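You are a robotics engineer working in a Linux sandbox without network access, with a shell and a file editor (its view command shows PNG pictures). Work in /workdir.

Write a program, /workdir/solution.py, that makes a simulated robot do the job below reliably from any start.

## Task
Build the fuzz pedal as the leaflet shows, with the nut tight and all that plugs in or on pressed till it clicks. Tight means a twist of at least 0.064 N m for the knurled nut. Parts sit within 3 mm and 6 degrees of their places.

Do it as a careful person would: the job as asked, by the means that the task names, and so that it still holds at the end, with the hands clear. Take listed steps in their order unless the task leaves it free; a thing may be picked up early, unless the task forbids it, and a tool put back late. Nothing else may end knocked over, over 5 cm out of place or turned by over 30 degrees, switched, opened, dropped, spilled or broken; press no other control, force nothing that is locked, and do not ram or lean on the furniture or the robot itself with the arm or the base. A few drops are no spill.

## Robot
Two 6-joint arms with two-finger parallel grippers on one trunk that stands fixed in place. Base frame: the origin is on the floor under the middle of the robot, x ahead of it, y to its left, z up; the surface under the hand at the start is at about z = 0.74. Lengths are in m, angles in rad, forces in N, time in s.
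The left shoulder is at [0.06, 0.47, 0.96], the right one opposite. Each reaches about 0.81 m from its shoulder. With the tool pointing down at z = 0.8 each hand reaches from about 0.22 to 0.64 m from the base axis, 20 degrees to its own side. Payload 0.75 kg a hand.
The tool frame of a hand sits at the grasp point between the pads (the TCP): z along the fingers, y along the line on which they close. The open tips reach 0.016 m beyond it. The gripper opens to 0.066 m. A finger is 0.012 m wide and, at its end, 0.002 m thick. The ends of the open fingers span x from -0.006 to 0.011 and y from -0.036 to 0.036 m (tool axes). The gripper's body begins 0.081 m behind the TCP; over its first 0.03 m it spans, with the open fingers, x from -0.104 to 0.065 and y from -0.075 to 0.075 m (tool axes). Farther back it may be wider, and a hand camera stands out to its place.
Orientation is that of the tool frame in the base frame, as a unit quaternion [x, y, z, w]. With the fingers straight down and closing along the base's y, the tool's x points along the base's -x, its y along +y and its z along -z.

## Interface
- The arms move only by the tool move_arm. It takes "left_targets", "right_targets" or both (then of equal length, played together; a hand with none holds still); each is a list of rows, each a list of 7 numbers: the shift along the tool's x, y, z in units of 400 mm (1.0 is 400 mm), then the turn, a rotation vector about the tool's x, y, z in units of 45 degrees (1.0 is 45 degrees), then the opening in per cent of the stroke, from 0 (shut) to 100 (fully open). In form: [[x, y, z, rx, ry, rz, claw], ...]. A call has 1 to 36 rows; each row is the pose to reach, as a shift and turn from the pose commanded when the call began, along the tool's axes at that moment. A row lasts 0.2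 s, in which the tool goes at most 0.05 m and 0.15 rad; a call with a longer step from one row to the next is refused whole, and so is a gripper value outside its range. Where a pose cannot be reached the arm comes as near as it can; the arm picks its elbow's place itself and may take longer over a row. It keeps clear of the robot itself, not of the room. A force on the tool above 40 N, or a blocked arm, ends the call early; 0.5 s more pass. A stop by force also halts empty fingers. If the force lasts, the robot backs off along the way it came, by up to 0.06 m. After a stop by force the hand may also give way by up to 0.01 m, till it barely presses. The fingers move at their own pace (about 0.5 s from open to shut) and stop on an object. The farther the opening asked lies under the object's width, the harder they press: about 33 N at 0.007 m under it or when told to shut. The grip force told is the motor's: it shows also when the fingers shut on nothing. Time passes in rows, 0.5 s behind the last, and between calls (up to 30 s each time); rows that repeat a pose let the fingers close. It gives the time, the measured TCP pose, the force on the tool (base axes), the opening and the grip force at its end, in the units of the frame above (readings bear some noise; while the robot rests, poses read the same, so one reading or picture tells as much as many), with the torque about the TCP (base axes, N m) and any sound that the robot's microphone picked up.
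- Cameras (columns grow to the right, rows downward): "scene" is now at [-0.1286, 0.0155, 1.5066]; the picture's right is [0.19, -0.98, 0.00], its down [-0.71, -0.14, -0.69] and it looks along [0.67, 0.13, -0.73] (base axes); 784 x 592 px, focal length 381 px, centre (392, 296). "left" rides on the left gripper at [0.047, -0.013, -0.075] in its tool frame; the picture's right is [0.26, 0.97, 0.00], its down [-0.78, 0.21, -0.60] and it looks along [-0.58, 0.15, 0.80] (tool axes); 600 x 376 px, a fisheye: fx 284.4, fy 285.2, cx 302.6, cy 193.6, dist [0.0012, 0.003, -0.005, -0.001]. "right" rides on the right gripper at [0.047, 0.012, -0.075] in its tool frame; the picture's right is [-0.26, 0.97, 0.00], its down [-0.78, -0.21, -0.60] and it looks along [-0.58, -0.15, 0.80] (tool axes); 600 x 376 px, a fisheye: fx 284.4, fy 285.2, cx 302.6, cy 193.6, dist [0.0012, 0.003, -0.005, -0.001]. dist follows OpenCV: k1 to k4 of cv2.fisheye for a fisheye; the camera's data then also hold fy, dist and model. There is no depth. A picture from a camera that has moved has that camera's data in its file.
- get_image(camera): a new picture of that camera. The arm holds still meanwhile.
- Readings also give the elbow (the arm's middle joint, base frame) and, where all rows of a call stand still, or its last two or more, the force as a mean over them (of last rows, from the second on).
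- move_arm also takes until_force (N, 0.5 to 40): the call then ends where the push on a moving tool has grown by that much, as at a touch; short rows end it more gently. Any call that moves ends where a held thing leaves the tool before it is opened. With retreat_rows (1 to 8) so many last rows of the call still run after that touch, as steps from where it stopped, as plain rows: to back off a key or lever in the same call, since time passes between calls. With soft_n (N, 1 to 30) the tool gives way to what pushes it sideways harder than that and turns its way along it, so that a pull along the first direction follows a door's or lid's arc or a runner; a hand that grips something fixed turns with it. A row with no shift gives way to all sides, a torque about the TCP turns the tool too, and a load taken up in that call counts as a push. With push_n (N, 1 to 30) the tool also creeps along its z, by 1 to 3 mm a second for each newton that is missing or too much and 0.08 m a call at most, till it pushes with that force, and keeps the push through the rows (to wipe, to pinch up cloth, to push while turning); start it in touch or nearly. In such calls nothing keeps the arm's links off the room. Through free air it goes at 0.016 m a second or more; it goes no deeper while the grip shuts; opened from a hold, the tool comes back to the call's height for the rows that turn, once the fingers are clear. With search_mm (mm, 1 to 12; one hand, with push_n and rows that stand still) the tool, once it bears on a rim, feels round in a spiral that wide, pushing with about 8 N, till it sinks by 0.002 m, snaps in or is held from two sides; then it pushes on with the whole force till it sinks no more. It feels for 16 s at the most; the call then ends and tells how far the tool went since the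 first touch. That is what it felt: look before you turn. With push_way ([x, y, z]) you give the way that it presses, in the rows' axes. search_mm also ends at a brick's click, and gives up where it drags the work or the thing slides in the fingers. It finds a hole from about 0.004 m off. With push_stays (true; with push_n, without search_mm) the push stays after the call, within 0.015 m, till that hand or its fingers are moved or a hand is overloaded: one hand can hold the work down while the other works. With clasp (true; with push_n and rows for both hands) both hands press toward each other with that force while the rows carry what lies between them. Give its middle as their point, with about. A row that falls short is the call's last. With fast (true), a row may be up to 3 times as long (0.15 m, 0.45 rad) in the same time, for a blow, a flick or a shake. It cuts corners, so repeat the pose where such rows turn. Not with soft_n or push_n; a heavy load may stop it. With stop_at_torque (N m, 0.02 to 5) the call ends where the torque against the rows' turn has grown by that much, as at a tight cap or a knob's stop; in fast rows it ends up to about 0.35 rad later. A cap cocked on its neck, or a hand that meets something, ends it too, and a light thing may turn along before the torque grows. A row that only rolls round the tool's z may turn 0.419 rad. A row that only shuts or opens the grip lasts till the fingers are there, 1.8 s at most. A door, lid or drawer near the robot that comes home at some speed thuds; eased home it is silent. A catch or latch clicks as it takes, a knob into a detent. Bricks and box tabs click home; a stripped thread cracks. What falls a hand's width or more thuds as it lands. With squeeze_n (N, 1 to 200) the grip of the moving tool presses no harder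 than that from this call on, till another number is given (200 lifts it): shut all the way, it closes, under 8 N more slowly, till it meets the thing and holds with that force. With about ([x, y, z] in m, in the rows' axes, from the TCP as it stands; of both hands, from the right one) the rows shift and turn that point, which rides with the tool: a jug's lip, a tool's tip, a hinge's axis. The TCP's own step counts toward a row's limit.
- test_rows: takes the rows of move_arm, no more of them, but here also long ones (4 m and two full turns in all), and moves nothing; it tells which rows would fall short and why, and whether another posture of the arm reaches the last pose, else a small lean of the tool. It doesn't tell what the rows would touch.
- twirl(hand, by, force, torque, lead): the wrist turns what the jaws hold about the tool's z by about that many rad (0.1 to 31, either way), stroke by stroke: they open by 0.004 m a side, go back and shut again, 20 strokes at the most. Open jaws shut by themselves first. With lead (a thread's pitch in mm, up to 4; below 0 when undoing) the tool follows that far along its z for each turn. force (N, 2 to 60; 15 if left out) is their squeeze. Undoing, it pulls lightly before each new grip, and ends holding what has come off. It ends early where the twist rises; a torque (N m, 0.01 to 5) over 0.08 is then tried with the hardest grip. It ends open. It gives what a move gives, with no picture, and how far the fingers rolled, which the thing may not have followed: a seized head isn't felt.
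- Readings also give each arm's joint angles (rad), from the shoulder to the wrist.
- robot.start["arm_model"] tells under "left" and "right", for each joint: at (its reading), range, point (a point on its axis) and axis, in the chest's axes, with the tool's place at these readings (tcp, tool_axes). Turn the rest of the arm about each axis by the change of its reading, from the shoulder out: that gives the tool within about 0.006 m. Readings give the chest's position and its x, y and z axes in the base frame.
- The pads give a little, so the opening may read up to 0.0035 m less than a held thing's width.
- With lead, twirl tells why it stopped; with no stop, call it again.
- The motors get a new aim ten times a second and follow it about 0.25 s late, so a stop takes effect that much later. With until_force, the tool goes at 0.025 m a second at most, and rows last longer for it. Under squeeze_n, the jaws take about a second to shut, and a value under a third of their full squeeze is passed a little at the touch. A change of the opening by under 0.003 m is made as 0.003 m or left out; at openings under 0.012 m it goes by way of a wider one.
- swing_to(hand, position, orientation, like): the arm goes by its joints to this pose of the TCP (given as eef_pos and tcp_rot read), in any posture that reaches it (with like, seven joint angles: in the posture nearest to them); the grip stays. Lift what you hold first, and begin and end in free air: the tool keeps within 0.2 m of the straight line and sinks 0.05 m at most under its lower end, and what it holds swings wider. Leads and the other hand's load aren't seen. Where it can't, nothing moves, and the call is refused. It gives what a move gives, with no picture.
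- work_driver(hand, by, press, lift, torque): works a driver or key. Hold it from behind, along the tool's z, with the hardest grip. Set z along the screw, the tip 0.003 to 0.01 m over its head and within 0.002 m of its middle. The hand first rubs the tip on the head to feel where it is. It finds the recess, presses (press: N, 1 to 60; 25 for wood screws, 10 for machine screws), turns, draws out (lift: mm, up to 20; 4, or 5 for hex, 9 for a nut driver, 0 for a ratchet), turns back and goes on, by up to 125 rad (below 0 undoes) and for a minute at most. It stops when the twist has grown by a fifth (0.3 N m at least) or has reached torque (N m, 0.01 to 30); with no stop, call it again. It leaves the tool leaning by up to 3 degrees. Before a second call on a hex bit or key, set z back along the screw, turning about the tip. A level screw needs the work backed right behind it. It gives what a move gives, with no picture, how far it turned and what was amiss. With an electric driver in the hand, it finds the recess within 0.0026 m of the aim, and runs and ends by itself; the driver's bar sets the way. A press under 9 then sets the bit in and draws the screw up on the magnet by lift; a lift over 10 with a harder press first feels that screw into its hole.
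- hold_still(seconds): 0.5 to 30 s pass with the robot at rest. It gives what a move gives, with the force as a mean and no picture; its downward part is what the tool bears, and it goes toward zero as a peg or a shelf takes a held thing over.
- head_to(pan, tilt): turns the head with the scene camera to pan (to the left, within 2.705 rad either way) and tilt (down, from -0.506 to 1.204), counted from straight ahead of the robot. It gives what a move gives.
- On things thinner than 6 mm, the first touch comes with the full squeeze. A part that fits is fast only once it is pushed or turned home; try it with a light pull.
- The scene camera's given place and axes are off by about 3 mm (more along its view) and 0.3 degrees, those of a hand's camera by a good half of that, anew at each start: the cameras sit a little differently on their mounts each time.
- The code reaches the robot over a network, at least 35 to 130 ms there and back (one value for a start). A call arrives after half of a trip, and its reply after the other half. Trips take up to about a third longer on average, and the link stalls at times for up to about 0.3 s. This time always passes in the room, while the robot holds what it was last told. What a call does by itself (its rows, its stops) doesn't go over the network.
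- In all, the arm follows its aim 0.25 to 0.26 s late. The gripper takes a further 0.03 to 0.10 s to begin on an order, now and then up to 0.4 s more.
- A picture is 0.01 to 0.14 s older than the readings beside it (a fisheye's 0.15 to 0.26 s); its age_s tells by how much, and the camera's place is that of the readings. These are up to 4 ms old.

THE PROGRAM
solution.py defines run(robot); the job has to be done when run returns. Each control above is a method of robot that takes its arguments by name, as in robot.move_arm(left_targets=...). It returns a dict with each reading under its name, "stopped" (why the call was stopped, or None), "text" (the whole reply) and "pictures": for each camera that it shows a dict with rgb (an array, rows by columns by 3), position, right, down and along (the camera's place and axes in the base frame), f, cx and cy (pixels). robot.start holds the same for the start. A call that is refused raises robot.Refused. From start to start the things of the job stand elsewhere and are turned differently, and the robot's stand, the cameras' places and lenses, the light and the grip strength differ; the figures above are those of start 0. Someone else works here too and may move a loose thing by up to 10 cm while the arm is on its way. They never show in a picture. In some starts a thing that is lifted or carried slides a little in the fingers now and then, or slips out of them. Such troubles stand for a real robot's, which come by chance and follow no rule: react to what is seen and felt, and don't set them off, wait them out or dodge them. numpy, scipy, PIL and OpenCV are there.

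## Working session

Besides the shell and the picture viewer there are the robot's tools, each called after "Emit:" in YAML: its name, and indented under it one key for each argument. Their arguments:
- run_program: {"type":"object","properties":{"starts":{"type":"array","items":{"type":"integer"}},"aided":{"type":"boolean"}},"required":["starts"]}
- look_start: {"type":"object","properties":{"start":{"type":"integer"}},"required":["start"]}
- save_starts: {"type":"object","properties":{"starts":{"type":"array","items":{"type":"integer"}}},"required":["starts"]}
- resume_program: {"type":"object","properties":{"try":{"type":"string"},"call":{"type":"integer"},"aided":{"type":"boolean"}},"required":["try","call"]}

Start 0 reads:
time_s: 0.0
left_eef_pos: [0.3146, 0.163, 1.042]
left_tcp_rot: [0.001, 1.0, 0.008, -0.007]
left_ft_force: [0.0, -0.1, -0.3]
left_moment: [-0.03, -0.02, 0.01]
left_finger_gap: 0.066
left_grip_force: 0.0
left_joint angles: [0.878, 0.148, 0.0, 1.443, 0.0, 1.573, 0.876]
left_elbow: [0.1261, 0.3909, 1.2481]
right_eef_pos: [0.3383, -0.0993, 1.034]
right_tcp_rot: [-0.003, 1.0, -0.009, -0.007]
right_ft_force: [-0.6, 0.4, -0.2]
right_moment: [-0.03, 0.01, 0.02]
right_finger_gap: 0.066
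right_grip_force: 0.0
right_joint angles: [0.925, 0.387, 0.0, 1.121, 0.002, 1.656, 0.92]
right_elbow: [0.162, -0.3351, 1.2149]
chest position: [0.0, -0.0, 0.9601]
chest axes: [[1.0, 0.0004, 0.0], [-0.0004, 1.0, 0.0], [0.0, 0.0, 1.0]]
head pan, tilt: [0.195, 0.817]
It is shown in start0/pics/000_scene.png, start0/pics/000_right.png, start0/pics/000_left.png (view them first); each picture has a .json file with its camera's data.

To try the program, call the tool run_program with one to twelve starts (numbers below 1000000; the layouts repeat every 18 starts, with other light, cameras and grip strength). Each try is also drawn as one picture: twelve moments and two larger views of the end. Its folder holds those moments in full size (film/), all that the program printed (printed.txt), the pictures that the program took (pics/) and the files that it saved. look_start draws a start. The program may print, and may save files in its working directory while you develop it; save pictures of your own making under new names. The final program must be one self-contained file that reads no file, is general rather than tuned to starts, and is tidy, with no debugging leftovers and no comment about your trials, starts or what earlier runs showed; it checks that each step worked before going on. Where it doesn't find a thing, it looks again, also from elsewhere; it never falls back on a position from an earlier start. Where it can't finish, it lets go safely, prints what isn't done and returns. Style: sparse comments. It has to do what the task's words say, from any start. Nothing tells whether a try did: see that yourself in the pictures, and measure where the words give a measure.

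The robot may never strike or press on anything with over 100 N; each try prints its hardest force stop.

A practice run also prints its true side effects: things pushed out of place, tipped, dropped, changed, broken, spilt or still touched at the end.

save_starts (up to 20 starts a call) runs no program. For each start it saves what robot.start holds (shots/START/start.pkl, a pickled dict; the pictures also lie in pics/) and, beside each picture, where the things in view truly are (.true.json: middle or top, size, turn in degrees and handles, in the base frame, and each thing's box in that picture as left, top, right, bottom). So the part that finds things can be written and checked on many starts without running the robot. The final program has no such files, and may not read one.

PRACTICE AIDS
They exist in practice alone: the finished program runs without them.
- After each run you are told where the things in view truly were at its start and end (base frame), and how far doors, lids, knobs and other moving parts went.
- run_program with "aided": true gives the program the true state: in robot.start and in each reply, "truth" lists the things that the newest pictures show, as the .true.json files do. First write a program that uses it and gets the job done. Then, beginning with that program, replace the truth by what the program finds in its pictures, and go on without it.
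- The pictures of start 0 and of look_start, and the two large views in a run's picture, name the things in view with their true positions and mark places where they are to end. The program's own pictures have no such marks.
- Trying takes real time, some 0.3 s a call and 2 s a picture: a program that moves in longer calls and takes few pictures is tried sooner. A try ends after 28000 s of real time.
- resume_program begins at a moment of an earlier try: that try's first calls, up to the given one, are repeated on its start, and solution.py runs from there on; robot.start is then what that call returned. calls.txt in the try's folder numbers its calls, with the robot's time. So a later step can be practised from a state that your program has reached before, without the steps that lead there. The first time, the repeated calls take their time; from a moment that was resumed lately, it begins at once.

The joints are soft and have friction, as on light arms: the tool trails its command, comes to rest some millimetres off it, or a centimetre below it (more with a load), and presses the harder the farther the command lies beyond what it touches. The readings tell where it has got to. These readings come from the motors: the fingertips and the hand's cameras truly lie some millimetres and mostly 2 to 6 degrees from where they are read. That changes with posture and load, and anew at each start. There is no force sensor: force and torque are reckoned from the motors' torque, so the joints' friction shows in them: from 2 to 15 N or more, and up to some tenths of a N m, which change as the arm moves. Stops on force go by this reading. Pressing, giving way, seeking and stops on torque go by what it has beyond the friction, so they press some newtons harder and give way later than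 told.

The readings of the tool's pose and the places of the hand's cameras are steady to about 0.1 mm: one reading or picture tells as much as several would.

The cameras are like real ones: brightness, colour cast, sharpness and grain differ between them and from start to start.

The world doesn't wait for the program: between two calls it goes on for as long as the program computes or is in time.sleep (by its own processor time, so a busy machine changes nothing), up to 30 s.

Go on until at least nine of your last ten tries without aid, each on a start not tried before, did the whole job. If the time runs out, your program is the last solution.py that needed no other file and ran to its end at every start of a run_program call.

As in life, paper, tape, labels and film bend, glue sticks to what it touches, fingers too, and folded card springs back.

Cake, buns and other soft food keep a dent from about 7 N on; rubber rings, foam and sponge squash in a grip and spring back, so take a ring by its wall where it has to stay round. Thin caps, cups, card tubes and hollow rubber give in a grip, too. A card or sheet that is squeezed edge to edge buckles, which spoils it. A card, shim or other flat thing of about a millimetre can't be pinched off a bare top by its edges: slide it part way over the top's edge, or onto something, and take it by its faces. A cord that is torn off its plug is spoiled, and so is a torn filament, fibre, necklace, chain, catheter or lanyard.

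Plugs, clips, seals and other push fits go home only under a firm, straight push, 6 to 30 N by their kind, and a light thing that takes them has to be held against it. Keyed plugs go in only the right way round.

```bash
cd /workdir; ls -laR . | head -50; cat start0/pics/*.json; nproc; free -g; python3 -V
```

```text
.:
total 16
drwxr-xr-x  4 agent agent 4096 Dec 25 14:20 .
drwxr-xr-x 22 root  root  4096 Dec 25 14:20 ..
drwxr-xr-x  2 agent agent 4096 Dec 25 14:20 pics
drwxr-xr-x  3 agent agent 4096 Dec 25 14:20 start0

./pics:
total 8
drwxr-xr-x 2 agent agent 4096 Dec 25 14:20 .
drwxr-xr-x 4 agent agent 4096 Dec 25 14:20 ..

./start0:
total 12
drwxr-xr-x 3 agent agent 4096 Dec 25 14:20 .
drwxr-xr-x 4 agent agent 4096 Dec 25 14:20 ..
drwxr-xr-x 2 agent agent 4096 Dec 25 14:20 pics

./start0/pics:
total 1260
drwxr-xr-x 2 agent agent   4096 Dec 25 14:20 .
drwxr-xr-x 3 agent agent   4096 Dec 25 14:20 ..
-rw-r--r-- 1 agent agent    267 Jan  1  1970 000_left.json
-rw-r--r-- 1 agent agent 318309 Jan  1  1970 000_left.png
-rw-r--r-- 1 agent agent    274 Jan  1  1970 000_right.json
-rw-r--r-- 1 agent agent 329348 Jan  1  1970 000_right.png
-rw-r--r-- 1 agent agent    198 Jan  1  1970 000_scene.json
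-rw-r--r-- 1 agent agent 614588 Jan  1  1970 000_scene.png
{"position": [0.269, 0.1493, 1.1172], "right": [-0.2549, 0.9668, 0.0177], "down": [0.7841, 0.196, 0.5889], "along": [0.5659, 0.1639, -0.808], "f": 284.4, "cx": 302.6, "cy": 193.6, "fy": 285.2, "dist": [0.0012, 0.003, -0.005, -0.001], "model": "fisheye", "age_s": 0.2}{"position": [0.2928, -0.0862, 1.1099], "right": [0.2503, 0.9679, -0.0228], "down": [0.7858, -0.1893, 0.5887], "along": [0.5655, -0.1653, -0.8081], "f": 284.4, "cx": 302.6, "cy": 193.6, "fy": 285.2, "dist": [0.0012, 0.003, -0.005, -0.001], "model": "fisheye", "age_s": 0.17}{"position": [-0.1286, 0.0155, 1.5066], "right": [0.1945, -0.9809, 0.0], "down": [-0.7145, -0.1417, -0.6851], "along": [0.672, 0.1333, -0.7284], "f": 381.2, "cx": 392.0, "cy": 296.0, "age_s": 0.076}2
               total        used        free      shared  buff/cache   available
Mem:               3           0           3           0           0           3
Swap:              0           0           0
Python 3.13.15
```

View /workdir/start0/pics/000_scene.png

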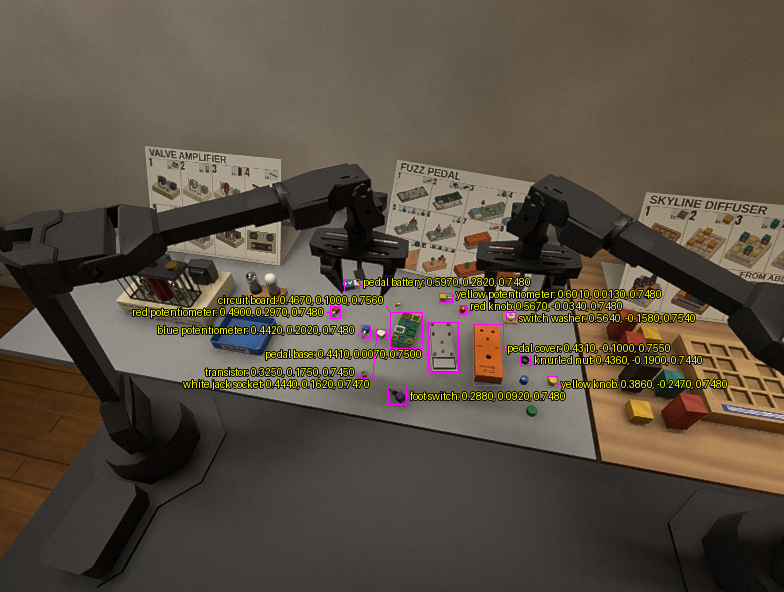

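View /workdir/start0/pics/000_right.png

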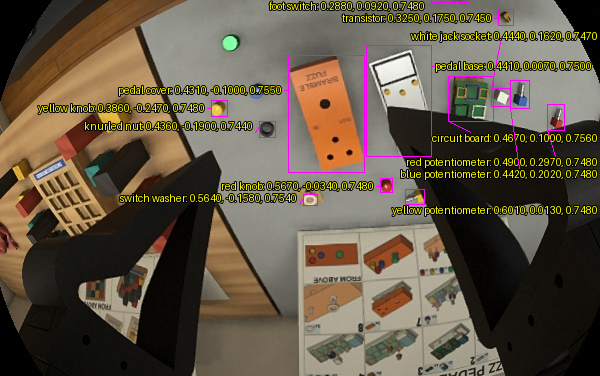

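View /workdir/start0/pics/000_left.png

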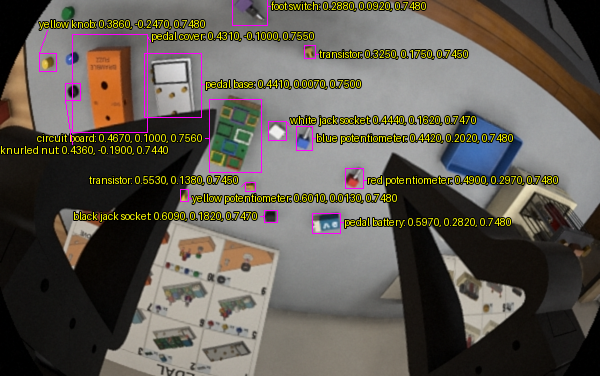

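Emit:
save_starts:
  starts: [0,1,2,3,4,5,6,7,8,9,10,11,12,13,14,15,16,17]

```text
shots/0: start.pkl, pics/000_scene.true.json, pics/000_right.true.json, pics/000_left.true.json
shots/1: start.pkl, pics/000_scene.true.json, pics/000_right.true.json, pics/000_left.true.json
shots/2: start.pkl, pics/000_scene.true.json, pics/000_right.true.json, pics/000_left.true.json
shots/3: start.pkl, pics/000_scene.true.json, pics/000_right.true.json, pics/000_left.true.json
shots/4: start.pkl, pics/000_scene.true.json, pics/000_right.true.json, pics/000_left.true.json
shots/5: start.pkl, pics/000_scene.true.json, pics/000_right.true.json, pics/000_left.true.json
shots/6: start.pkl, pics/000_scene.true.json, pics/000_right.true.json, pics/000_left.true.json
shots/7: start.pkl, pics/000_scene.true.json, pics/000_right.true.json, pics/000_left.true.json
shots/8: start.pkl, pics/000_scene.true.json, pics/000_right.true.json, pics/000_left.true.json
shots/9: start.pkl, pics/000_scene.true.json, pics/000_right.true.json, pics/000_left.true.json
shots/10: start.pkl, pics/000_scene.true.json, pics/000_right.true.json, pics/000_left.true.json
shots/11: start.pkl, pics/000_scene.true.json, pics/000_right.true.json, pics/000_left.true.json
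shots/12: start.pkl, pics/000_scene.true.json, pics/000_right.true.json, pics/000_left.true.json
shots/13: start.pkl, pics/000_scene.true.json, pics/000_right.true.json, pics/000_left.true.json
shots/14: start.pkl, pics/000_scene.true.json, pics/000_right.true.json, pics/000_left.true.json
shots/15: start.pkl, pics/000_scene.true.json, pics/000_right.true.json, pics/000_left.true.json
shots/16: start.pkl, pics/000_scene.true.json, pics/000_right.true.json, pics/000_left.true.json
shots/17: start.pkl, pics/000_scene.true.json, pics/000_right.true.json, pics/000_left.true.json
```

```bash
cd /workdir; ls -R shots/0; cat shots/0/pics/*scene*.true.json; python3 -c "
import pickle
d=pickle.load(open('shots/0/start.pkl','rb'))
for k,v in d.items():
    if k!='pictures': print(k,':',v)
for k,v in d['pictures'].items(): print(k,{a:(b if a!='rgb' else b.shape) for a,b in v.items()})
"; pip list 2>/dev/null
```

```text
shots/0:
pics
start.pkl

shots/0/pics:
000_left.json
000_left.png
000_left.true.json
000_right.json
000_right.png
000_right.true.json
000_scene.json
000_scene.png
000_scene.true.json
{"time_s": 0.0, "things": [{"name": "pedal base", "centre": [0.441, 0.007, 0.75], "size": [0.06, 0.146, 0.02], "yaw": -79.0, "tilt": 0, "foot_top_z": [0.74, 0.76], "box": [428, 322, 458, 372]}, {"name": "pedal cover", "centre": [0.431, -0.1, 0.755], "size": [0.06, 0.146, 0.03], "yaw": -86.0, "tilt": 0, "foot_top_z": [0.74, 0.77], "box": [473, 324, 503, 385]}, {"name": "switch washer", "centre": [0.564, -0.158, 0.754], "size": [0.022, 0.021, 0.002], "yaw": -86.0, "tilt": 0, "foot_top_z": [0.753, 0.755], "box": [506, 312, 515, 319]}, {"name": "circuit board", "centre": [0.467, 0.1, 0.756], "size": [0.052, 0.105, 0.006], "yaw": -98.0, "tilt": 0, "foot_top_z": [0.753, 0.759], "box": [390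, 312, 422, 348]}, {"name": "pedal battery", "centre": [0.597, 0.282, 0.748], "size": [0.048, 0.026, 0.017], "yaw": -66.0, "tilt": 0, "foot_top_z": [0.74, 0.757], "box": [344, 279, 359, 291]}, {"name": "transistor", "centre": [0.553, 0.138, 0.745], "size": [0.01, 0.01, 0.014], "yaw": -74.0, "tilt": 93, "foot_top_z": [0.74, 0.75]}, {"name": "transistor", "centre": [0.325, 0.175, 0.745], "size": [0.01, 0.01, 0.014], "yaw": 33.0, "tilt": 93, "foot_top_z": [0.74, 0.75], "box": [361, 371, 367, 378]}, {"name": "white jack socket", "centre": [0.444, 0.162, 0.747], "size": [0.021, 0.015, 0.015], "yaw": -116.0, "tilt": 0, "foot_top_z": [0.74, 0.755], "box": [376, 329, 386, 339]}, {"name": "black jack socket", "centre": [0.609, 0.182, 0.747], "size": [0.021, 0.015, 0.015], "yaw": -76.0, "tilt": 0, "foot_top_z": [0.74, 0.755]}, {"name": "red potentiometer", "centre": [0.49, 0.297, 0.748], "size": [0.016, 0.016, 0.034], "yaw": 168.0, "tilt": 90, "foot_top_z": [0.74, 0.756], "box": [330, 306, 340, 318]}, {"name": "yellow potentiometer", "centre": [0.601, 0.013, 0.748], "size": [0.016, 0.016, 0.034], "yaw": -77.0, "tilt": 90, "foot_top_z": [0.74, 0.756], "box": [439, 293, 452, 302]}, {"name": "blue potentiometer", "centre": [0.442, 0.202, 0.748], "size": [0.016, 0.016, 0.034], "yaw": 172.0, "tilt": 90, "foot_top_z": [0.74, 0.756], "box": [361, 325, 370, 338]}, {"name": "foot switch", "centre": [0.288, 0.092, 0.748], "size": [0.017, 0.017, 0.041], "yaw": 58.0, "tilt": 98, "foot_top_z": [0.736, 0.759], "box": [388, 387, 406, 404]}, {"name": "knurled nut", "centre": [0.436, -0.19, 0.744], "size": [0.021, 0.02, 0.008], "yaw": -104.0, "tilt": 0, "foot_top_z": [0.74, 0.748], "box": [520, 355, 530, 365]}, {"name": "red knob", "centre": [0.567, -0.034, 0.748], "size": [0.019, 0.019, 0.016], "yaw":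 116.0, "tilt": 0, "foot_top_z": [0.74, 0.756], "box": [459, 305, 466, 314]}, {"name": "yellow knob", "centre": [0.386, -0.247, 0.748], "size": [0.019, 0.019, 0.016], "yaw": 43.0, "tilt": 0, "foot_top_z": [0.74, 0.756], "box": [547, 376, 557, 387]}]}stopped : None
text : time_s: 0.0
left_eef_pos: [0.3146, 0.163, 1.042]
left_tcp_rot: [0.001, 1.0, 0.008, -0.007]
left_ft_force: [0.0, -0.1, -0.3]
left_moment: [-0.03, -0.02, 0.01]
left_finger_gap: 0.066
left_grip_force: 0.0
left_joint angles: [0.878, 0.148, 0.0, 1.443, 0.0, 1.573, 0.876]
left_elbow: [0.1261, 0.3909, 1.2481]
right_eef_pos: [0.3383, -0.0993, 1.034]
right_tcp_rot: [-0.003, 1.0, -0.009, -0.007]
right_ft_force: [-0.6, 0.4, -0.2]
right_moment: [-0.03, 0.01, 0.02]
right_finger_gap: 0.066
right_grip_force: 0.0
right_joint angles: [0.925, 0.387, 0.0, 1.121, 0.002, 1.656, 0.92]
right_elbow: [0.162, -0.3351, 1.2149]
chest position: [0.0, -0.0, 0.9601]
chest axes: [[1.0, 0.0004, 0.0], [-0.0004, 1.0, 0.0], [0.0, 0.0, 1.0]]
head pan, tilt: [0.195, 0.817]
time_s : 0.0
left_eef_pos : [0.3146, 0.163, 1.042]
left_tcp_rot : [0.001, 1.0, 0.008, -0.007]
left_ft_force : [0.0, -0.1, -0.3]
left_moment : [-0.03, -0.02, 0.01]
left_finger_gap : 0.066
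left_grip_force : 0.0
left_joint angles : [0.878, 0.148, 0.0, 1.443, 0.0, 1.573, 0.876]
left_elbow : [0.1261, 0.3909, 1.2481]
right_eef_pos : [0.3383, -0.0993, 1.034]
right_tcp_rot : [-0.003, 1.0, -0.009, -0.007]
right_ft_force : [-0.6, 0.4, -0.2]
right_moment : [-0.03, 0.01, 0.02]
right_finger_gap : 0.066
right_grip_force : 0.0
right_joint angles : [0.925, 0.387, 0.0, 1.121, 0.002, 1.656, 0.92]
right_elbow : [0.162, -0.3351, 1.2149]
chest position : [0.0, -0.0, 0.9601]
chest axes : [[1.0, 0.0004, 0.0], [-0.0004, 1.0, 0.0], [0.0, 0.0, 1.0]]
head pan, tilt : [0.195, 0.817]
arm_model : {'left': {'at': [0.87877, 0.148, 0.0, 1.44304, 0.00035, 1.57219, 0.87616], 'range': [[-3.05433, 3.05433], [-1.81514, 1.22173], [0.0, 0.0], [0.03491, 3.10669], [-3.05433, 3.05433], [-1.8326, 2.19911], [-3.05433, 3.05433]], 'point': [[0.06, 0.47, -0.048], [0.06, 0.47, 0.0], [0.06, 0.47, 0.0], [0.1258, 0.3906, 0.2879], [0.2534, 0.2366, 0.2839], [0.3172, 0.1596, 0.2818], [0.3157, 0.1614, 0.1771]], 'axis': [[0.0, 0.0, -1.0], [0.77, 0.6381, 0.0], [0.0, 0.0, 0.0], [0.77, 0.6381, 0.0], [-0.638, 0.7698, 0.0203], [0.77, 0.6381, -0.0003], [0.0141, -0.0164, 0.9998]], 'slides': [False, False, False, False, False, False, False], 'tcp': [0.3145, 0.1629, 0.0821], 'tool_axes': [[-0.9999, 0.0018, 0.0133], [0.002, 0.9999, 0.0164], [-0.0133, 0.0164, -0.9998]]}, 'right': {'at': [0.9259, 0.38816, 0.0, 1.12137, 0.00157, 1.65562, 0.92014], 'range': [[-3.05433, 3.05433], [-1.81514, 1.22173], [0.0, 0.0], [0.03491, 3.10669], [-3.05433, 3.05433], [-1.8326, 2.19911], [-3.05433, 3.05433]], 'point': [[0.06, -0.47, -0.0481], [0.06, -0.47, 0.0], [0.06, -0.47, 0.0], [0.1614, -0.3352, 0.2551], [0.2814, -0.1757, 0.2674], [0.3414, -0.0959, 0.2735], [0.3398, -0.0978, 0.1688]], 'axis': [[0.0, 0.0, 1.0], [-0.7992, 0.6011, 0.0], [0.0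, 0.0, 0.0], [-0.7992, 0.6011, 0.0], [0.6, 0.7977, 0.0613], [-0.7992, 0.601, 0.0015], [-0.0153, -0.0178, -0.9997]], 'slides': [False, False, False, False, False, False, False], 'tcp': [0.3384, -0.0995, 0.0739], 'tool_axes': [[-0.9999, -0.005, 0.0146], [-0.0052, 0.9998, -0.0177], [-0.0145, -0.0178, -0.9997]]}}
scene {'position': array([-0.1286,  0.0155,  1.5066]), 'right': array([ 0.1945, -0.9809,  0.    ]), 'down': array([-0.7145, -0.1417, -0.6851]), 'along': array([ 0.672 ,  0.1333, -0.7284]), 'f': 381.2, 'cx': 392.0, 'cy': 296.0, 'age_s': 0.076, 'rgb': (592, 784, 3)}
right {'position': array([ 0.2928, -0.0862,  1.1099]), 'right': array([ 0.2503,  0.9679, -0.0228]), 'down': array([ 0.7858, -0.1893,  0.5887]), 'along': array([ 0.5655, -0.1653, -0.8081]), 'f': 284.4, 'cx': 302.6, 'cy': 193.6, 'fy': 285.2, 'dist': array([ 0.0012,  0.003 , -0.005 , -0.001 ]), 'model': 'fisheye', 'age_s': 0.17, 'rgb': (376, 600, 3)}
left {'position': array([0.269 , 0.1493, 1.1172]), 'right': array([-0.2549,  0.9668,  0.0177]), 'down': array([0.7841, 0.196 , 0.5889]), 'along': array([ 0.5659,  0.1639, -0.808 ]), 'f': 284.4, 'cx': 302.6, 'cy': 193.6, 'fy': 285.2, 'dist': array([ 0.0012,  0.003 , -0.005 , -0.001 ]), 'model': 'fisheye', 'age_s': 0.2, 'rgb': (376, 600, 3)}
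```

```bash
cd /workdir; python3 -c "
import numpy, scipy, cv2, PIL; print(numpy.__version__, scipy.__version__, cv2.__version__, PIL.__version__)
import pkgutil; print([m.name for m in pkgutil.iter_modules() if 'site' in m.module_finder.path])"; which gcc g++ cc; 
python3 -c "
import json
for s in range(18):
    seen={}
    for c in ['scene','left','right']:
        for t in json.load(open(f'shots/{s}/pics/000_{c}.true.json'))['things']:
            seen[(t['name'],tuple(t['centre']))]=t
    print(s, '; '.join(f\"{t['name'].replace('potentiometer','pot').replace('pedal ','').replace(' socket','').replace('transistor','tr').replace('circuit ','').replace('switch washer','wash').replace('knurled ','')} {t['centre'][0]*100:.0f},{t['centre'][1]*100:.0f} {t['yaw']:.0f}/{t['tilt']}\" for t in seen.values()))
" | head -8
python3 -c "
import cv2,numpy as np
ims=[cv2.imread(f'shots/{s}/pics/000_scene.png')[130:450,150:700] for s in [1,2,3,4,5,6]]
cv2.imwrite('pics/m.png',np.vstack([np.hstack(ims[i:i+2]) for i in (0,2,4)]))"
```

```text
2.3.5 1.16.1 4.12.0 12.3.0
['OpenGL', 'PIL', 'absl', 'etils', 'fsspec', 'glfw', 'importlib_resources', 'mujoco', 'numpy', 'scipy', 'typing_extensions', 'zipp']
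0 base 44,1 -79/0; cover 43,-10 -86/0; wash 56,-16 -86/0; board 47,10 -98/0; battery 60,28 -66/0; tr 55,14 -74/93; tr 32,18 33/93; white jack 44,16 -116/0; black jack 61,18 -76/0; red pot 49,30 168/90; yellow pot 60,1 -77/90; blue pot 44,20 172/90; foot switch 29,9 58/98; nut 44,-19 -104/0; red knob 57,-3 116/0; yellow knob 39,-25 43/0
1 base 37,-6 -90/0; cover 39,-20 -90/0; wash 47,-28 -110/0; board 41,6 -73/0; battery 33,25 -78/0; tr 30,18 29/93; tr 25,-2 -103/93; white jack 24,8 -86/0; black jack 50,-7 12/0; red pot 43,16 116/90; yellow pot 57,14 90/90; blue pot 48,24 72/90; foot switch 54,-12 -112/98; nut 53,6 125/0; red knob 40,-26 -80/0; yellow knob 56,-19 92/0
2 base 41,9 -97/0; cover 44,0 -90/0; wash 52,-8 -85/0; board 44,22 -90/0; battery 30,26 41/0; tr 65,38 -173/93; white jack 52,16 28/0; black jack 56,29 143/0; red pot 53,11 93/90; yellow pot 33,19 -122/90; blue pot 57,24 140/90; foot switch 27,12 -126/98; nut 57,17 102/0; red knob 40,-9 -148/0; yellow knob 58,-5 79/0; blue knob 36,-14 -2/0
3 base 35,-37 -85/0; cover 44,-12 133/0; wash 57,-17 -71/0; board 50,5 -94/0; battery 39,14 130/0; tr 59,1 156/93; tr 34,-13 99/93; white jack 36,4 169/0; black jack 38,23 30/0; red pot 47,17 -31/90; yellow pot 29,16 -163/90; blue pot 29,-12 -71/90; foot switch 53,18 77/98; nut 53,-35 118/0; red knob 46,-35 -158/0; yellow knob 53,-26 -102/0
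4 base 44,-7 -94/0; cover 42,-17 -89/0; wash 54,-27 -100/0; board 46,6 -85/0; battery 60,-7 92/0; tr 47,-1 -82/93; tr 59,13 -162/93; white jack 27,7 -168/0; black jack 46,24 159/0; red pot 30,-9 66/90; yellow pot 49,13 -91/90; blue pot 35,19 126/90; foot switch 60,-14 2/98; nut 30,-20 69/0; red knob 38,-28 -82/0; yellow knob 43,-27 -145/0
5 base 38,1 -95/0; cover 44,-8 -91/0; wash 44,-18 -89/0; board 54,9 -67/0; battery 43,26 15/0; tr 32,18 -62/93; tr 60,20 -103/93; white jack 38,16 -46/0; black jack 54,16 -26/0; red pot 35,-7 -90/90; yellow pot 27,16 -26/90; blue pot 46,37 -1/90; foot switch 42,15 92/98; nut 57,-14 -28/0; red knob 55,2 -177/0; yellow knob 38,-14 34/0
6 base 64,-19 -180/0; cover 58,-2 -84/0; wash 55,-27 -65/0; board 53,10 -93/0; battery 44,-8 -71/0; tr 44,8 -123/93; tr 38,25 56/93; white jack 44,2 33/0; black jack 35,3 53/0; red pot 64,5 -13/90; yellow pot 32,20 81/90; blue pot 35,14 101/90; foot switch 57,23 -30/98; nut 59,-33 -137/0; red knob 37,-27 -121/0; yellow knob 39,-21 -141/0
7 base 53,-16 91/0; cover 36,-32 -174/0; wash 60,-27 -125/0; board 48,-5 -60/0; battery 56,6 -82/0; tr 62,-1 66/93; tr 30,7 136/93; white jack 38,-15 -171/0; black jack 38,11 40/0; red pot 58,-7 47/90; yellow pot 38,-2 -106/90; blue pot 69,15 -22/90; foot switch 54,13 -146/98; nut 46,-34 -46/0; red knob 43,-28 125/0; yellow knob 43,-38 -13/0which: no gcc in (/usr/local/sbin:/usr/local/bin:/usr/sbin:/usr/bin:/sbin:/bin)
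which: no g++ in (/usr/local/sbin:/usr/local/bin:/usr/sbin:/usr/bin:/sbin:/bin)
which: no cc in (/usr/local/sbin:/usr/local/bin:/usr/sbin:/usr/bin:/sbin:/bin)
```

View /workdir/pics/m.png

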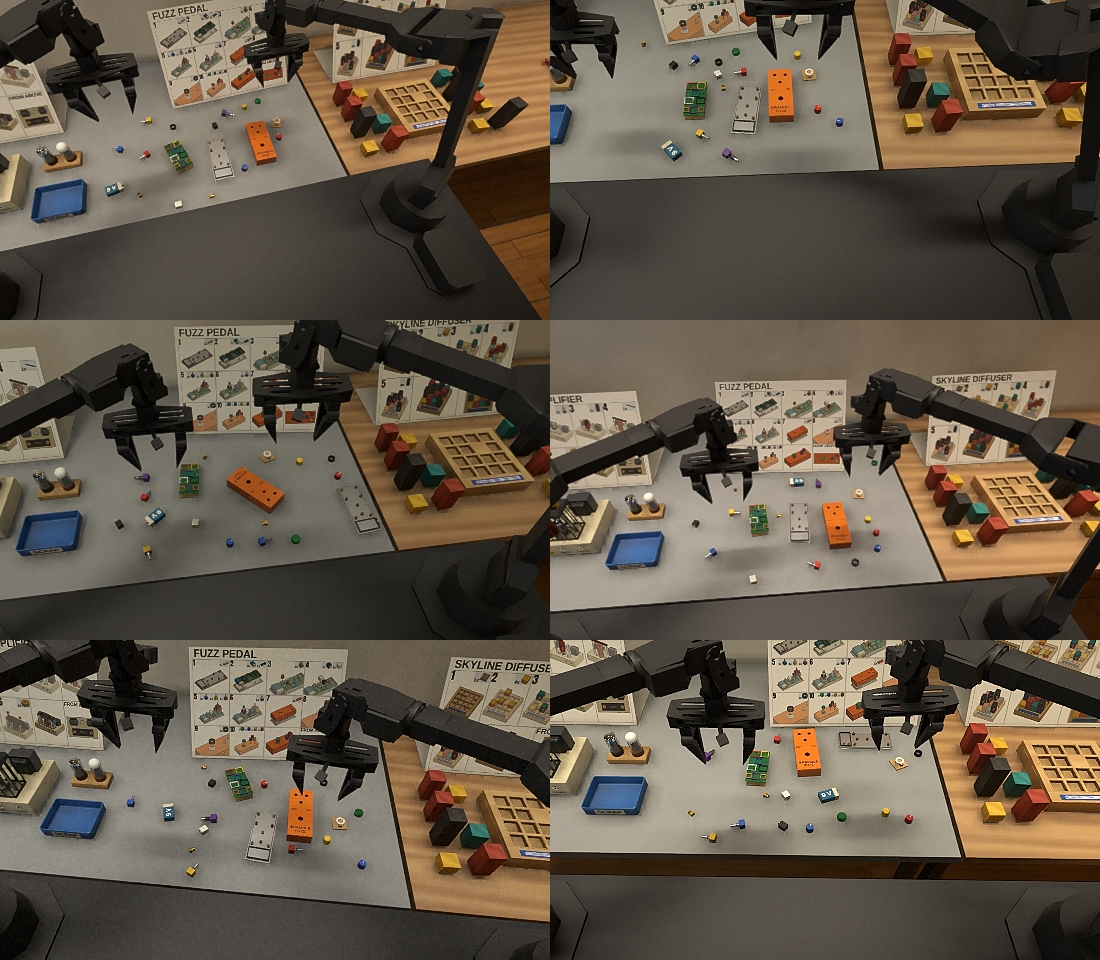

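```bash
cd /workdir; python3 -c "
import cv2,numpy as np
a=cv2.imread('shots/0/pics/000_right.png'); b=cv2.imread('shots/0/pics/000_left.png')
cv2.imwrite('pics/m.png',cv2.resize(np.vstack([a[::-1,::-1],b[::-1,::-1]]),None,fx=1.7,fy=1.7,interpolation=cv2.INTER_CUBIC))"
python3 -c "
import json
for s in range(18):
    seen={}
    for c in ['scene','left','right']:
        for t in json.load(open(f'shots/{s}/pics/000_{c}.true.json'))['things']:
            seen[(t['name'],tuple(t['centre']))]=t
    print(s, sorted(set(k[0] for k in seen if 'knob' in k[0] or 'pot' in k[0] or 'jack' in k[0])), len(seen), [ (t['centre'][:2],t['yaw']) for t in seen.values() if t['name']=='pedal base'], [t['foot_top_z'] for t in seen.values() if t['name']=='pedal base'])
" | sed 's/potentiometer/pot/g; s/ socket//g'
```

```text
0 ['black jack', 'blue pot', 'red knob', 'red pot', 'white jack', 'yellow knob', 'yellow pot'] 16 [([0.441, 0.007], -79.0)] [[0.74, 0.76]]
1 ['black jack', 'blue pot', 'red knob', 'red pot', 'white jack', 'yellow knob', 'yellow pot'] 16 [([0.369, -0.064], -90.0)] [[0.74, 0.76]]
2 ['black jack', 'blue knob', 'blue pot', 'red knob', 'red pot', 'white jack', 'yellow knob', 'yellow pot'] 16 [([0.41, 0.088], -97.0)] [[0.74, 0.76]]
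3 ['black jack', 'blue pot', 'red knob', 'red pot', 'white jack', 'yellow knob', 'yellow pot'] 16 [([0.354, -0.371], -85.0)] [[0.74, 0.76]]
4 ['black jack', 'blue pot', 'red knob', 'red pot', 'white jack', 'yellow knob', 'yellow pot'] 16 [([0.444, -0.066], -94.0)] [[0.74, 0.76]]
5 ['black jack', 'blue pot', 'red knob', 'red pot', 'white jack', 'yellow knob', 'yellow pot'] 16 [([0.379, 0.014], -95.0)] [[0.74, 0.76]]
6 ['black jack', 'blue pot', 'red knob', 'red pot', 'white jack', 'yellow knob', 'yellow pot'] 16 [([0.636, -0.188], -180.0)] [[0.74, 0.76]]
7 ['black jack', 'blue pot', 'red knob', 'red pot', 'white jack', 'yellow knob', 'yellow pot'] 16 [([0.527, -0.155], 91.0)] [[0.74, 0.76]]
8 ['black jack', 'blue pot', 'red knob', 'red pot', 'white jack', 'yellow knob', 'yellow pot'] 16 [([0.429, -0.166], 93.0)] [[0.74, 0.76]]
9 ['black jack', 'blue pot', 'red knob', 'red pot', 'white jack', 'yellow knob', 'yellow pot'] 16 [([0.439, -0.051], -20.0)] [[0.74, 0.76]]
10 ['black jack', 'blue pot', 'red knob', 'red pot', 'white jack', 'yellow knob', 'yellow pot'] 16 [([0.392, -0.04], -90.0)] [[0.74, 0.76]]
11 ['black jack', 'blue pot', 'red knob', 'red pot', 'white jack', 'yellow knob', 'yellow pot'] 16 [([0.444, 0.069], 65.0)] [[0.74, 0.76]]
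12 ['black jack', 'blue knob', 'blue pot', 'red knob', 'red pot', 'white jack', 'yellow knob', 'yellow pot'] 16 [([0.467, -0.163], -89.0)] [[0.74, 0.76]]
13 ['black jack', 'blue pot', 'red knob', 'red pot', 'white jack', 'yellow knob', 'yellow pot'] 16 [([0.398, -0.12], -90.0)] [[0.74, 0.76]]
14 ['black jack', 'blue pot', 'red knob', 'red pot', 'white jack', 'yellow knob', 'yellow pot'] 16 [([0.448, -0.029], -95.0)] [[0.74, 0.76]]
15 ['black jack', 'blue pot', 'red knob', 'red pot', 'white jack', 'yellow knob', 'yellow pot'] 16 [([0.287, -0.105], 5.0)] [[0.74, 0.76]]
16 ['black jack', 'blue pot', 'red knob', 'red pot', 'white jack', 'yellow knob', 'yellow pot'] 16 [([0.442, -0.09], -90.0)] [[0.74, 0.76]]
17 ['black jack', 'blue pot', 'red knob', 'red pot', 'white jack', 'yellow knob', 'yellow pot'] 16 [([0.451, -0.074], -87.0)] [[0.74, 0.76]]
```

View /workdir/pics/m.png

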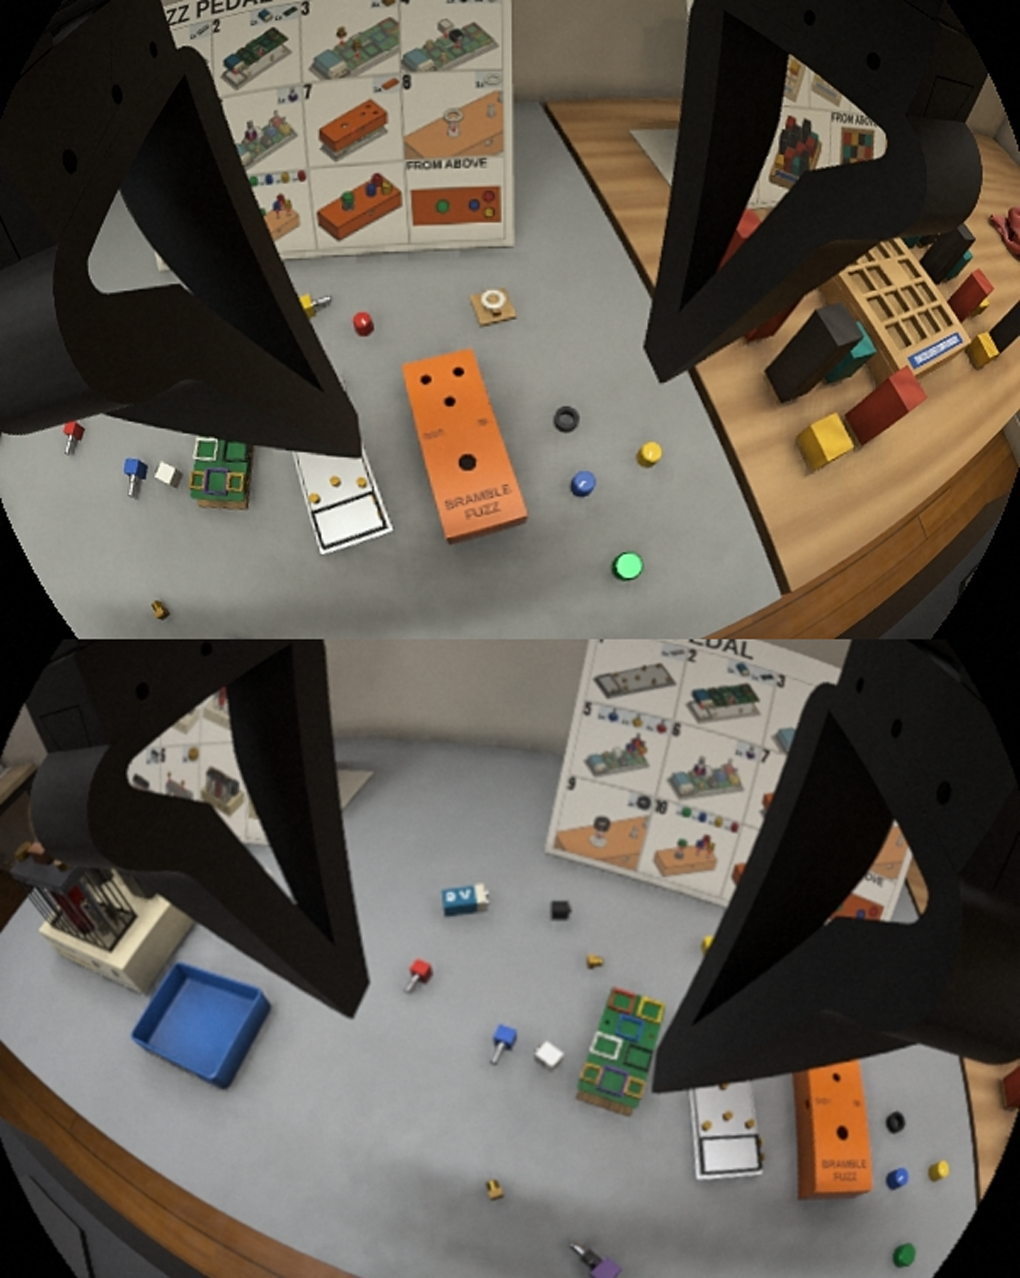

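```bash
mkdir -p /workdir/dev; cd /workdir; cat > dev/xlib.py <<'EOF'
import numpy as np, cv2, pickle, time
from scipy.spatial.transform import Rotation as Rot
def rv(v): return Rot.from_rotvec(v).as_matrix()
def logR(R): return Rot.from_matrix(R).as_rotvec()
def unit(v): v=np.asarray(v,float); return v/np.linalg.norm(v)
DOWN=np.diag([-1.,1,-1])
def Rz(a): return rv([0,0,a])
def Ry(a): return rv([0,a,0])
def Rx(a): return rv([a,0,0])
D=np.pi/180
class X:
    def __init__(s,robot):
        s.r=robot; s.last=robot.start; s.log=[]; s.n=0
        s.grip={h:100. for h in('left','right')}
        s.cmd={h:s.pose(h) for h in('left','right')}
    def pose(s,h):
        return np.array(s.last[h+'_eef_pos'],float),Rot.from_quat(s.last[h+'_tcp_rot']).as_matrix()
    def call(s,name,**k):
        out=getattr(s.r,name)(**k)
        s.last={**s.last,**out}
        s.log.append((name,k,{a:b for a,b in out.items() if a!='pictures'},{h:s.cmd[h] for h in s.cmd}))
        return out
    def move(s,h,p,R,grip=None,v=0.04,w=0.13,hold=0,**k):
        if grip is not None: s.grip[h]=grip
        out=None
        while True:
            p0,R0=s.cmd[h]
            d=R0.T@(np.asarray(p)-p0); r=logR(R0.T@R)
            n=max(1,int(np.ceil(max(np.linalg.norm(d)/v,np.linalg.norm(r)/w))))
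            m=min(n,30)
            rows=[[*(d*i/n/0.4),*(r*i/n/(np.pi/4)),s.grip[h]] for i in range(1,m+1)]
            rows+=[rows[-1]]*hold
            s.cmd[h]=(p0+R0@d*m/n,R0@rv(r*m/n))
            out=s.call('move_arm',**{h+'_targets':[[float(a) for a in x] for x in rows]},**k)
            if m==n or out['stopped']: return out
    def pic(s,c):
        out=s.call('get_image',camera=c)
        p=out['pictures'][c]
        s.log.append(('pic',c,p,{a:b for a,b in s.last.items() if a!='pictures'}))
        return p
    def save(s,name='log.pkl'): pickle.dump(s.log,open(name,'wb'))
    def rep(s,h,tag=''):
        p,R=s.pose(h); c,C=s.cmd[h]
        print(tag,h,'p',p.round(4),'err mm',((p-c)*1000).round(1),'rot',(logR(R@C.T)/D).round(2),'F',s.last[h+'_ft_force'],'gap',s.last[h+'_finger_gap'],'q',s.last[h+'_joint angles'],s.last['stopped'])
EOF
cat > dev/cam.py <<'EOF'
import numpy as np
def ray(c,u,v):
    x=(u-c['cx'])/c['f']; y=(v-c['cy'])/c.get('fy',c['f'])
    if 'dist' in c:
        td=np.hypot(x,y); t=td; k=c['dist']
        for _ in range(5): t=td/(1+k[0]*t**2+k[1]*t**4+k[2]*t**6+k[3]*t**8)
        d=np.array([x/td*np.sin(t),y/td*np.sin(t),np.cos(t)])
    else: d=np.array([x,y,1.])
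    return np.array([c['right'],c['down'],c['along']]).T@d
def onz(c,u,v,z=.74):
    d=ray(c,u,v); p=np.array(c['position']); return p+d*(z-p[2])/d[2]
EOF
python3 -c "
import sys; sys.path.insert(0,'dev')
from cam import *
import json
c=json.load(open('shots/0/pics/000_right.json')); print(onz(c,299,232),onz(c,505,217))
c=json.load(open('shots/0/pics/000_left.json')); print(onz(c,279,251))
c=json.load(open('shots/0/pics/000_scene.json')); 
for uv in [(397,160),(383,262)]: 
  d=ray(c,*uv); print(d, onz(c,*uv))
"

```

```text
[ 0.63257231 -0.18947406  0.74      ] [0.70642867 0.22747607 0.74      ]
[0.67831273 0.216339   0.74      ]
[ 0.92946196  0.17098809 -0.48397817] [1.3436266  0.28633756 0.74      ]
[ 0.73113562  0.16909722 -0.66729454] [0.71134178 0.20976193 0.74      ]
```

```bash
cd /workdir; cat > dev/e1.py <<'EOF'
CAMP={'left':np.array([0.047,-0.013,-0.075]),'right':np.array([0.047,0.012,-0.075])}
def camR(h):
    s=1 if h=='left' else -1
    r=unit([0.26*s,0.97,0]); a=unit([-0.58,0.15*s,0.8]); return np.array([r,np.cross(a,r),a]).T
def run(robot):
    x=X(robot)
    o=np.array([0.70,0.22,0.74]); e=np.array([0.632,-0.189,0.74])
    u=unit(e-o); back=np.cross([0,0,1],u); up=np.array([0,0,1])*np.cos(20*D)+back*np.sin(20*D)
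    n=np.cross(u,up)
    print(u,up,n)
    for h,cols in(('left',(0,1)),('right',(2,3))):
        home=x.cmd[h]
        for row in (0,1,2):
            for c in cols:
                P=o+u*(0.055+0.1*c)+up*(0.24-0.095*row)
                a=unit(-n+np.array([0,0,-0.15]))
                r=unit(np.cross([0,0,1],a)); Rc=np.array([r,np.cross(a,r),a]).T
                R=Rc@camR(h).T
                p=P-a*0.15-R@CAMP[h]
                x.move(h,p,R); x.rep(h,f'{row}{c}')
                x.pic(h)
        x.move(h,*home)
    x.save()
EOF
cat dev/xlib.py dev/e1.py > solution.py
```

```text
(no output)
```

Emit:
run_program:
  starts: [0]

```text
start 0: the program ran to its end; ended at 22 s after 26 calls; force stops 0; side effects: none; picture: runs/002_start0/film.png
truly, at the start (base frame, m): pedal base middle [0.441, 0.007, 0.75], turned -79.0 degrees; pedal cover middle [0.431, -0.1, 0.755], turned -86.0 degrees; switch washer middle [0.564, -0.158, 0.754], turned -86.0 degrees; circuit board middle [0.467, 0.1, 0.756], turned -98.0 degrees; pedal battery middle [0.597, 0.282, 0.748], turned -66.0 degrees; transistor middle [0.553, 0.138, 0.745], turned -74.0 degrees; transistor middle [0.325, 0.175, 0.745], turned 33.0 degrees; white jack socket middle [0.444, 0.162, 0.747], turned -116.0 degrees; black jack socket middle [0.609, 0.182, 0.747], turned -76.0 degrees; red potentiometer middle [0.49, 0.297, 0.748], turned 168.0 degrees; yellow potentiometer middle [0.601, 0.013, 0.748], turned -77.0 degrees; blue potentiometer middle [0.442, 0.202, 0.748], turned 172.0 degrees; foot switch middle [0.288, 0.092, 0.748], turned 58.0 degrees; knurled nut middle [0.436, -0.19, 0.744], turned -104.0 degrees; red knob middle [0.567, -0.034, 0.748], turned 116.0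 degrees; yellow knob middle [0.386, -0.247, 0.748], turned 43.0 degrees
truly, at the end (base frame, m): pedal base middle [0.441, 0.007, 0.75], turned -79.0 degrees; pedal cover middle [0.431, -0.1, 0.755], turned -86.0 degrees; switch washer middle [0.564, -0.158, 0.754], turned -86.0 degrees; circuit board middle [0.467, 0.1, 0.756], turned -98.0 degrees; pedal battery middle [0.597, 0.282, 0.748], turned -66.0 degrees; transistor middle [0.553, 0.138, 0.745], turned -74.0 degrees; transistor middle [0.325, 0.175, 0.745], turned 33.0 degrees; white jack socket middle [0.444, 0.162, 0.747], turned -116.0 degrees; black jack socket middle [0.609, 0.182, 0.747], turned -76.0 degrees; red potentiometer middle [0.49, 0.297, 0.748], turned 168.0 degrees; yellow potentiometer middle [0.601, 0.013, 0.748], turned -77.0 degrees; blue potentiometer middle [0.442, 0.202, 0.748], turned 172.0 degrees; foot switch middle [0.288, 0.092, 0.748], turned 58.0 degrees; knurled nut middle [0.436, -0.19, 0.744], turned -104.0 degrees; red knob middle [0.567, -0.034, 0.748], turned 116.0 degrees; yellow knob middle [0.386, -0.247, 0.748], turned 43.0 degrees
[-0.16400786 -0.98645903  0.        ] [ 0.33738886 -0.05609399  0.93969262] [-0.92696827  0.15411697  0.34202014]
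00 left p [0.5851 0.1618 1.0033] err mm [-1.311e+02 -1.000e-01  1.480e+01] rot [-0.44  9.09  8.  ] F [-2.6, 1.3, -0.7] gap 0.066 q [0.574, 0.935, 0.0, 0.278, -0.134, 1.67, 0.264] None
01 left p [0.5856 0.1616 1.003 ] err mm [-114.2   98.3   14.5] rot [-0.46  8.98  8.  ] F [-3.3, 1.7, -0.9] gap 0.066 q [0.574, 0.942, 0.0, 0.267, -0.134, 1.674, 0.264] None
10 left p [0.5419 0.2562 0.9099] err mm [-142.3   88.9   10.7] rot [-0.1   9.61  8.08] F [4.4, -3.1, -1.1] gap 0.066 q [0.457, 0.482, 0.0, 1.417, -0.124, 0.988, 0.232] None
11 left p [0.5366 0.1583 0.9191] err mm [-131.2   89.7   19.9] rot [-0.27  8.94  7.67] F [-5.4, 3.7, -0.8] gap 0.066 q [0.632, 0.632, 0.0, 1.129, -0.164, 1.136, 0.394] None
20 left p [0.4955 0.2551 0.827 ] err mm [-156.6   82.5   17.1] rot [-0.15  9.5   8.19] F [3.8, -2.8, -2.7] gap 0.066 q [0.506, 0.487, 0.0, 1.719, -0.183, 0.686, 0.354] None
21 left p [0.4906 0.1595 0.8361] err mm [-145.1   85.5   26.2] rot [-0.19  8.8   7.7 ] F [-4.1, 3.1, 0.2] gap 0.066 q [0.686, 0.607, 0.0, 1.47, -0.223, 0.834, 0.531] None
02 right p [ 0.4621 -0.0753  1.0174] err mm [-221.1  -40.2   29.1] rot [ 2.8  16.66 -3.36] F [-1.4, -1.5, -0.4] gap 0.066 q [0.824, 0.911, 0.0, 0.257, -0.143, 1.902, 0.733] None
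03 right p [ 0.4425 -0.1702  1.0122] err mm [-224.3  -36.4   23.9] rot [ 2.69 16.99 -3.52] F [4.7, 3.4, 0.7] gap 0.066 q [0.716, 0.396, 0.0, 1.189, -0.126, 1.484, 0.686] None
12 right p [ 0.4067 -0.0669  0.9441] err mm [-244.5  -37.1   45. ] rot [ 2.6  16.79 -3.06] F [-4.1, -4.8, -1.6] gap 0.066 q [0.913, 0.616, 0.0, 1.052, -0.141, 1.422, 0.887] None
13 right p [ 0.3857 -0.1592  0.9392] err mm [-249.1  -30.8   40.1] rot [ 2.7  16.88 -3.51] F [2.8, 3.5, -0.3] gap 0.066 q [0.822, 0.318, 0.0, 1.555, -0.143, 1.208, 0.831] None
22 right p [ 0.3502 -0.0564  0.8671] err mm [-268.9  -31.9   57.3] rot [ 2.64 16.55 -3.16] F [-2.4, -5.0, 0.0] gap 0.066 q [1.018, 0.597, 0.0, 1.351, -0.162, 1.161, 1.037] None
23 right p [ 0.3289 -0.1482  0.862 ] err mm [-273.8  -25.1   52.2] rot [ 2.71 16.65 -3.5 ] F [1.4, 3.6, -1.0] gap 0.066 q [0.944, 0.344, 0.0, 1.801, -0.176, 0.956, 1.005] None
```

```bash
cd /workdir; ls runs/002_start0 runs/002_start0/pics | head -50; cat runs/002_start0/calls.txt | cut -c1-200 | head -5; python3 -c "
import pickle
L=pickle.load(open('runs/002_start0/log.pkl','rb'))
print(L[0][2]['text']); print(L[0][2].keys())
import cv2,numpy as np
P=[l[2]['rgb'][::-1,::-1,::-1] for l in L if l[0]=='pic']
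cv2.imwrite('pics/m.png',cv2.resize(np.vstack([np.hstack([P[0],P[3]]),np.hstack([P[5],P[6]])]),None,fx=1.3,fy=1.3,interpolation=cv2.INTER_CUBIC))
"
```

```text
runs/002_start0:
calls.txt
film
film.png
log.pkl
pics
printed.txt
solution.py

runs/002_start0/pics:
000_left.json
000_left.png
000_right.json
000_right.png
000_scene.json
000_scene.png
002_left.json
002_left.png
004_left.json
004_left.png
006_left.json
006_left.png
009_left.json
009_left.png
011_left.json
011_left.png
013_left.json
013_left.png
017_right.json
017_right.png
019_right.json
019_right.png
021_right.json
021_right.png
024_right.json
024_right.png
026_right.json
026_right.png
028_right.json
028_right.png
1 2.2 s move_arm
2 2.2 s get_image
3 3.0 s move_arm
4 3.1 s get_image
5 4.6 s move_arm
time_s: 2.2
left_eef_pos: [0.5851, 0.1618, 1.0033]
left_tcp_rot: [0.138, 0.98, 0.007, 0.144]
left_ft_force: [-2.6, 1.3, -0.7]
left_moment: [-0.08, -0.02, 0.0]
left_finger_gap: 0.066
left_grip_force: 0.1
left_joint angles: [0.574, 0.935, 0.0, 0.278, -0.134, 1.67, 0.264]
left_elbow: [0.292, 0.3201, 1.0902]
left hand out of reach, approached as far as the arm can: row 8 (row 8: the arm is stretched; short by 0.022 m and 0.035 rad)
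right_eef_pos: [0.3383, -0.0994, 1.034]
right_tcp_rot: [-0.003, 1.0, -0.009, -0.008]
right_ft_force: [-2.2, -1.3, -0.1]
right_moment: [-0.02, -0.03, -0.04]
right_finger_gap: 0.066
right_grip_force: 0.0
right_joint angles: [0.925, 0.387, 0.0, 1.121, 0.002, 1.656, 0.92]
right_elbow: [0.161, -0.3349, 1.2151]
left joints allow a turn about the tool's z of: [3.316, -2.793]
chest position: [0.0, -0.0, 0.9601]
chest axes: [[1.0, 0.0, 0.0], [0.0, 1.0, 0.0], [0.0, 0.0, 1.0]]
head pan, tilt: [0.195, 0.817]
dict_keys(['stopped', 'text', 'time_s', 'left_eef_pos', 'left_tcp_rot', 'left_ft_force', 'left_moment', 'left_finger_gap', 'left_grip_force', 'left_joint angles', 'left_elbow', 'left hand out of reach, approached as far as the arm can', 'right_eef_pos', 'right_tcp_rot', 'right_ft_force', 'right_moment', 'right_finger_gap', 'right_grip_force', 'right_joint angles', 'right_elbow', "left joints allow a turn about the tool's z of", 'chest position', 'chest axes', 'head pan, tilt'])
```

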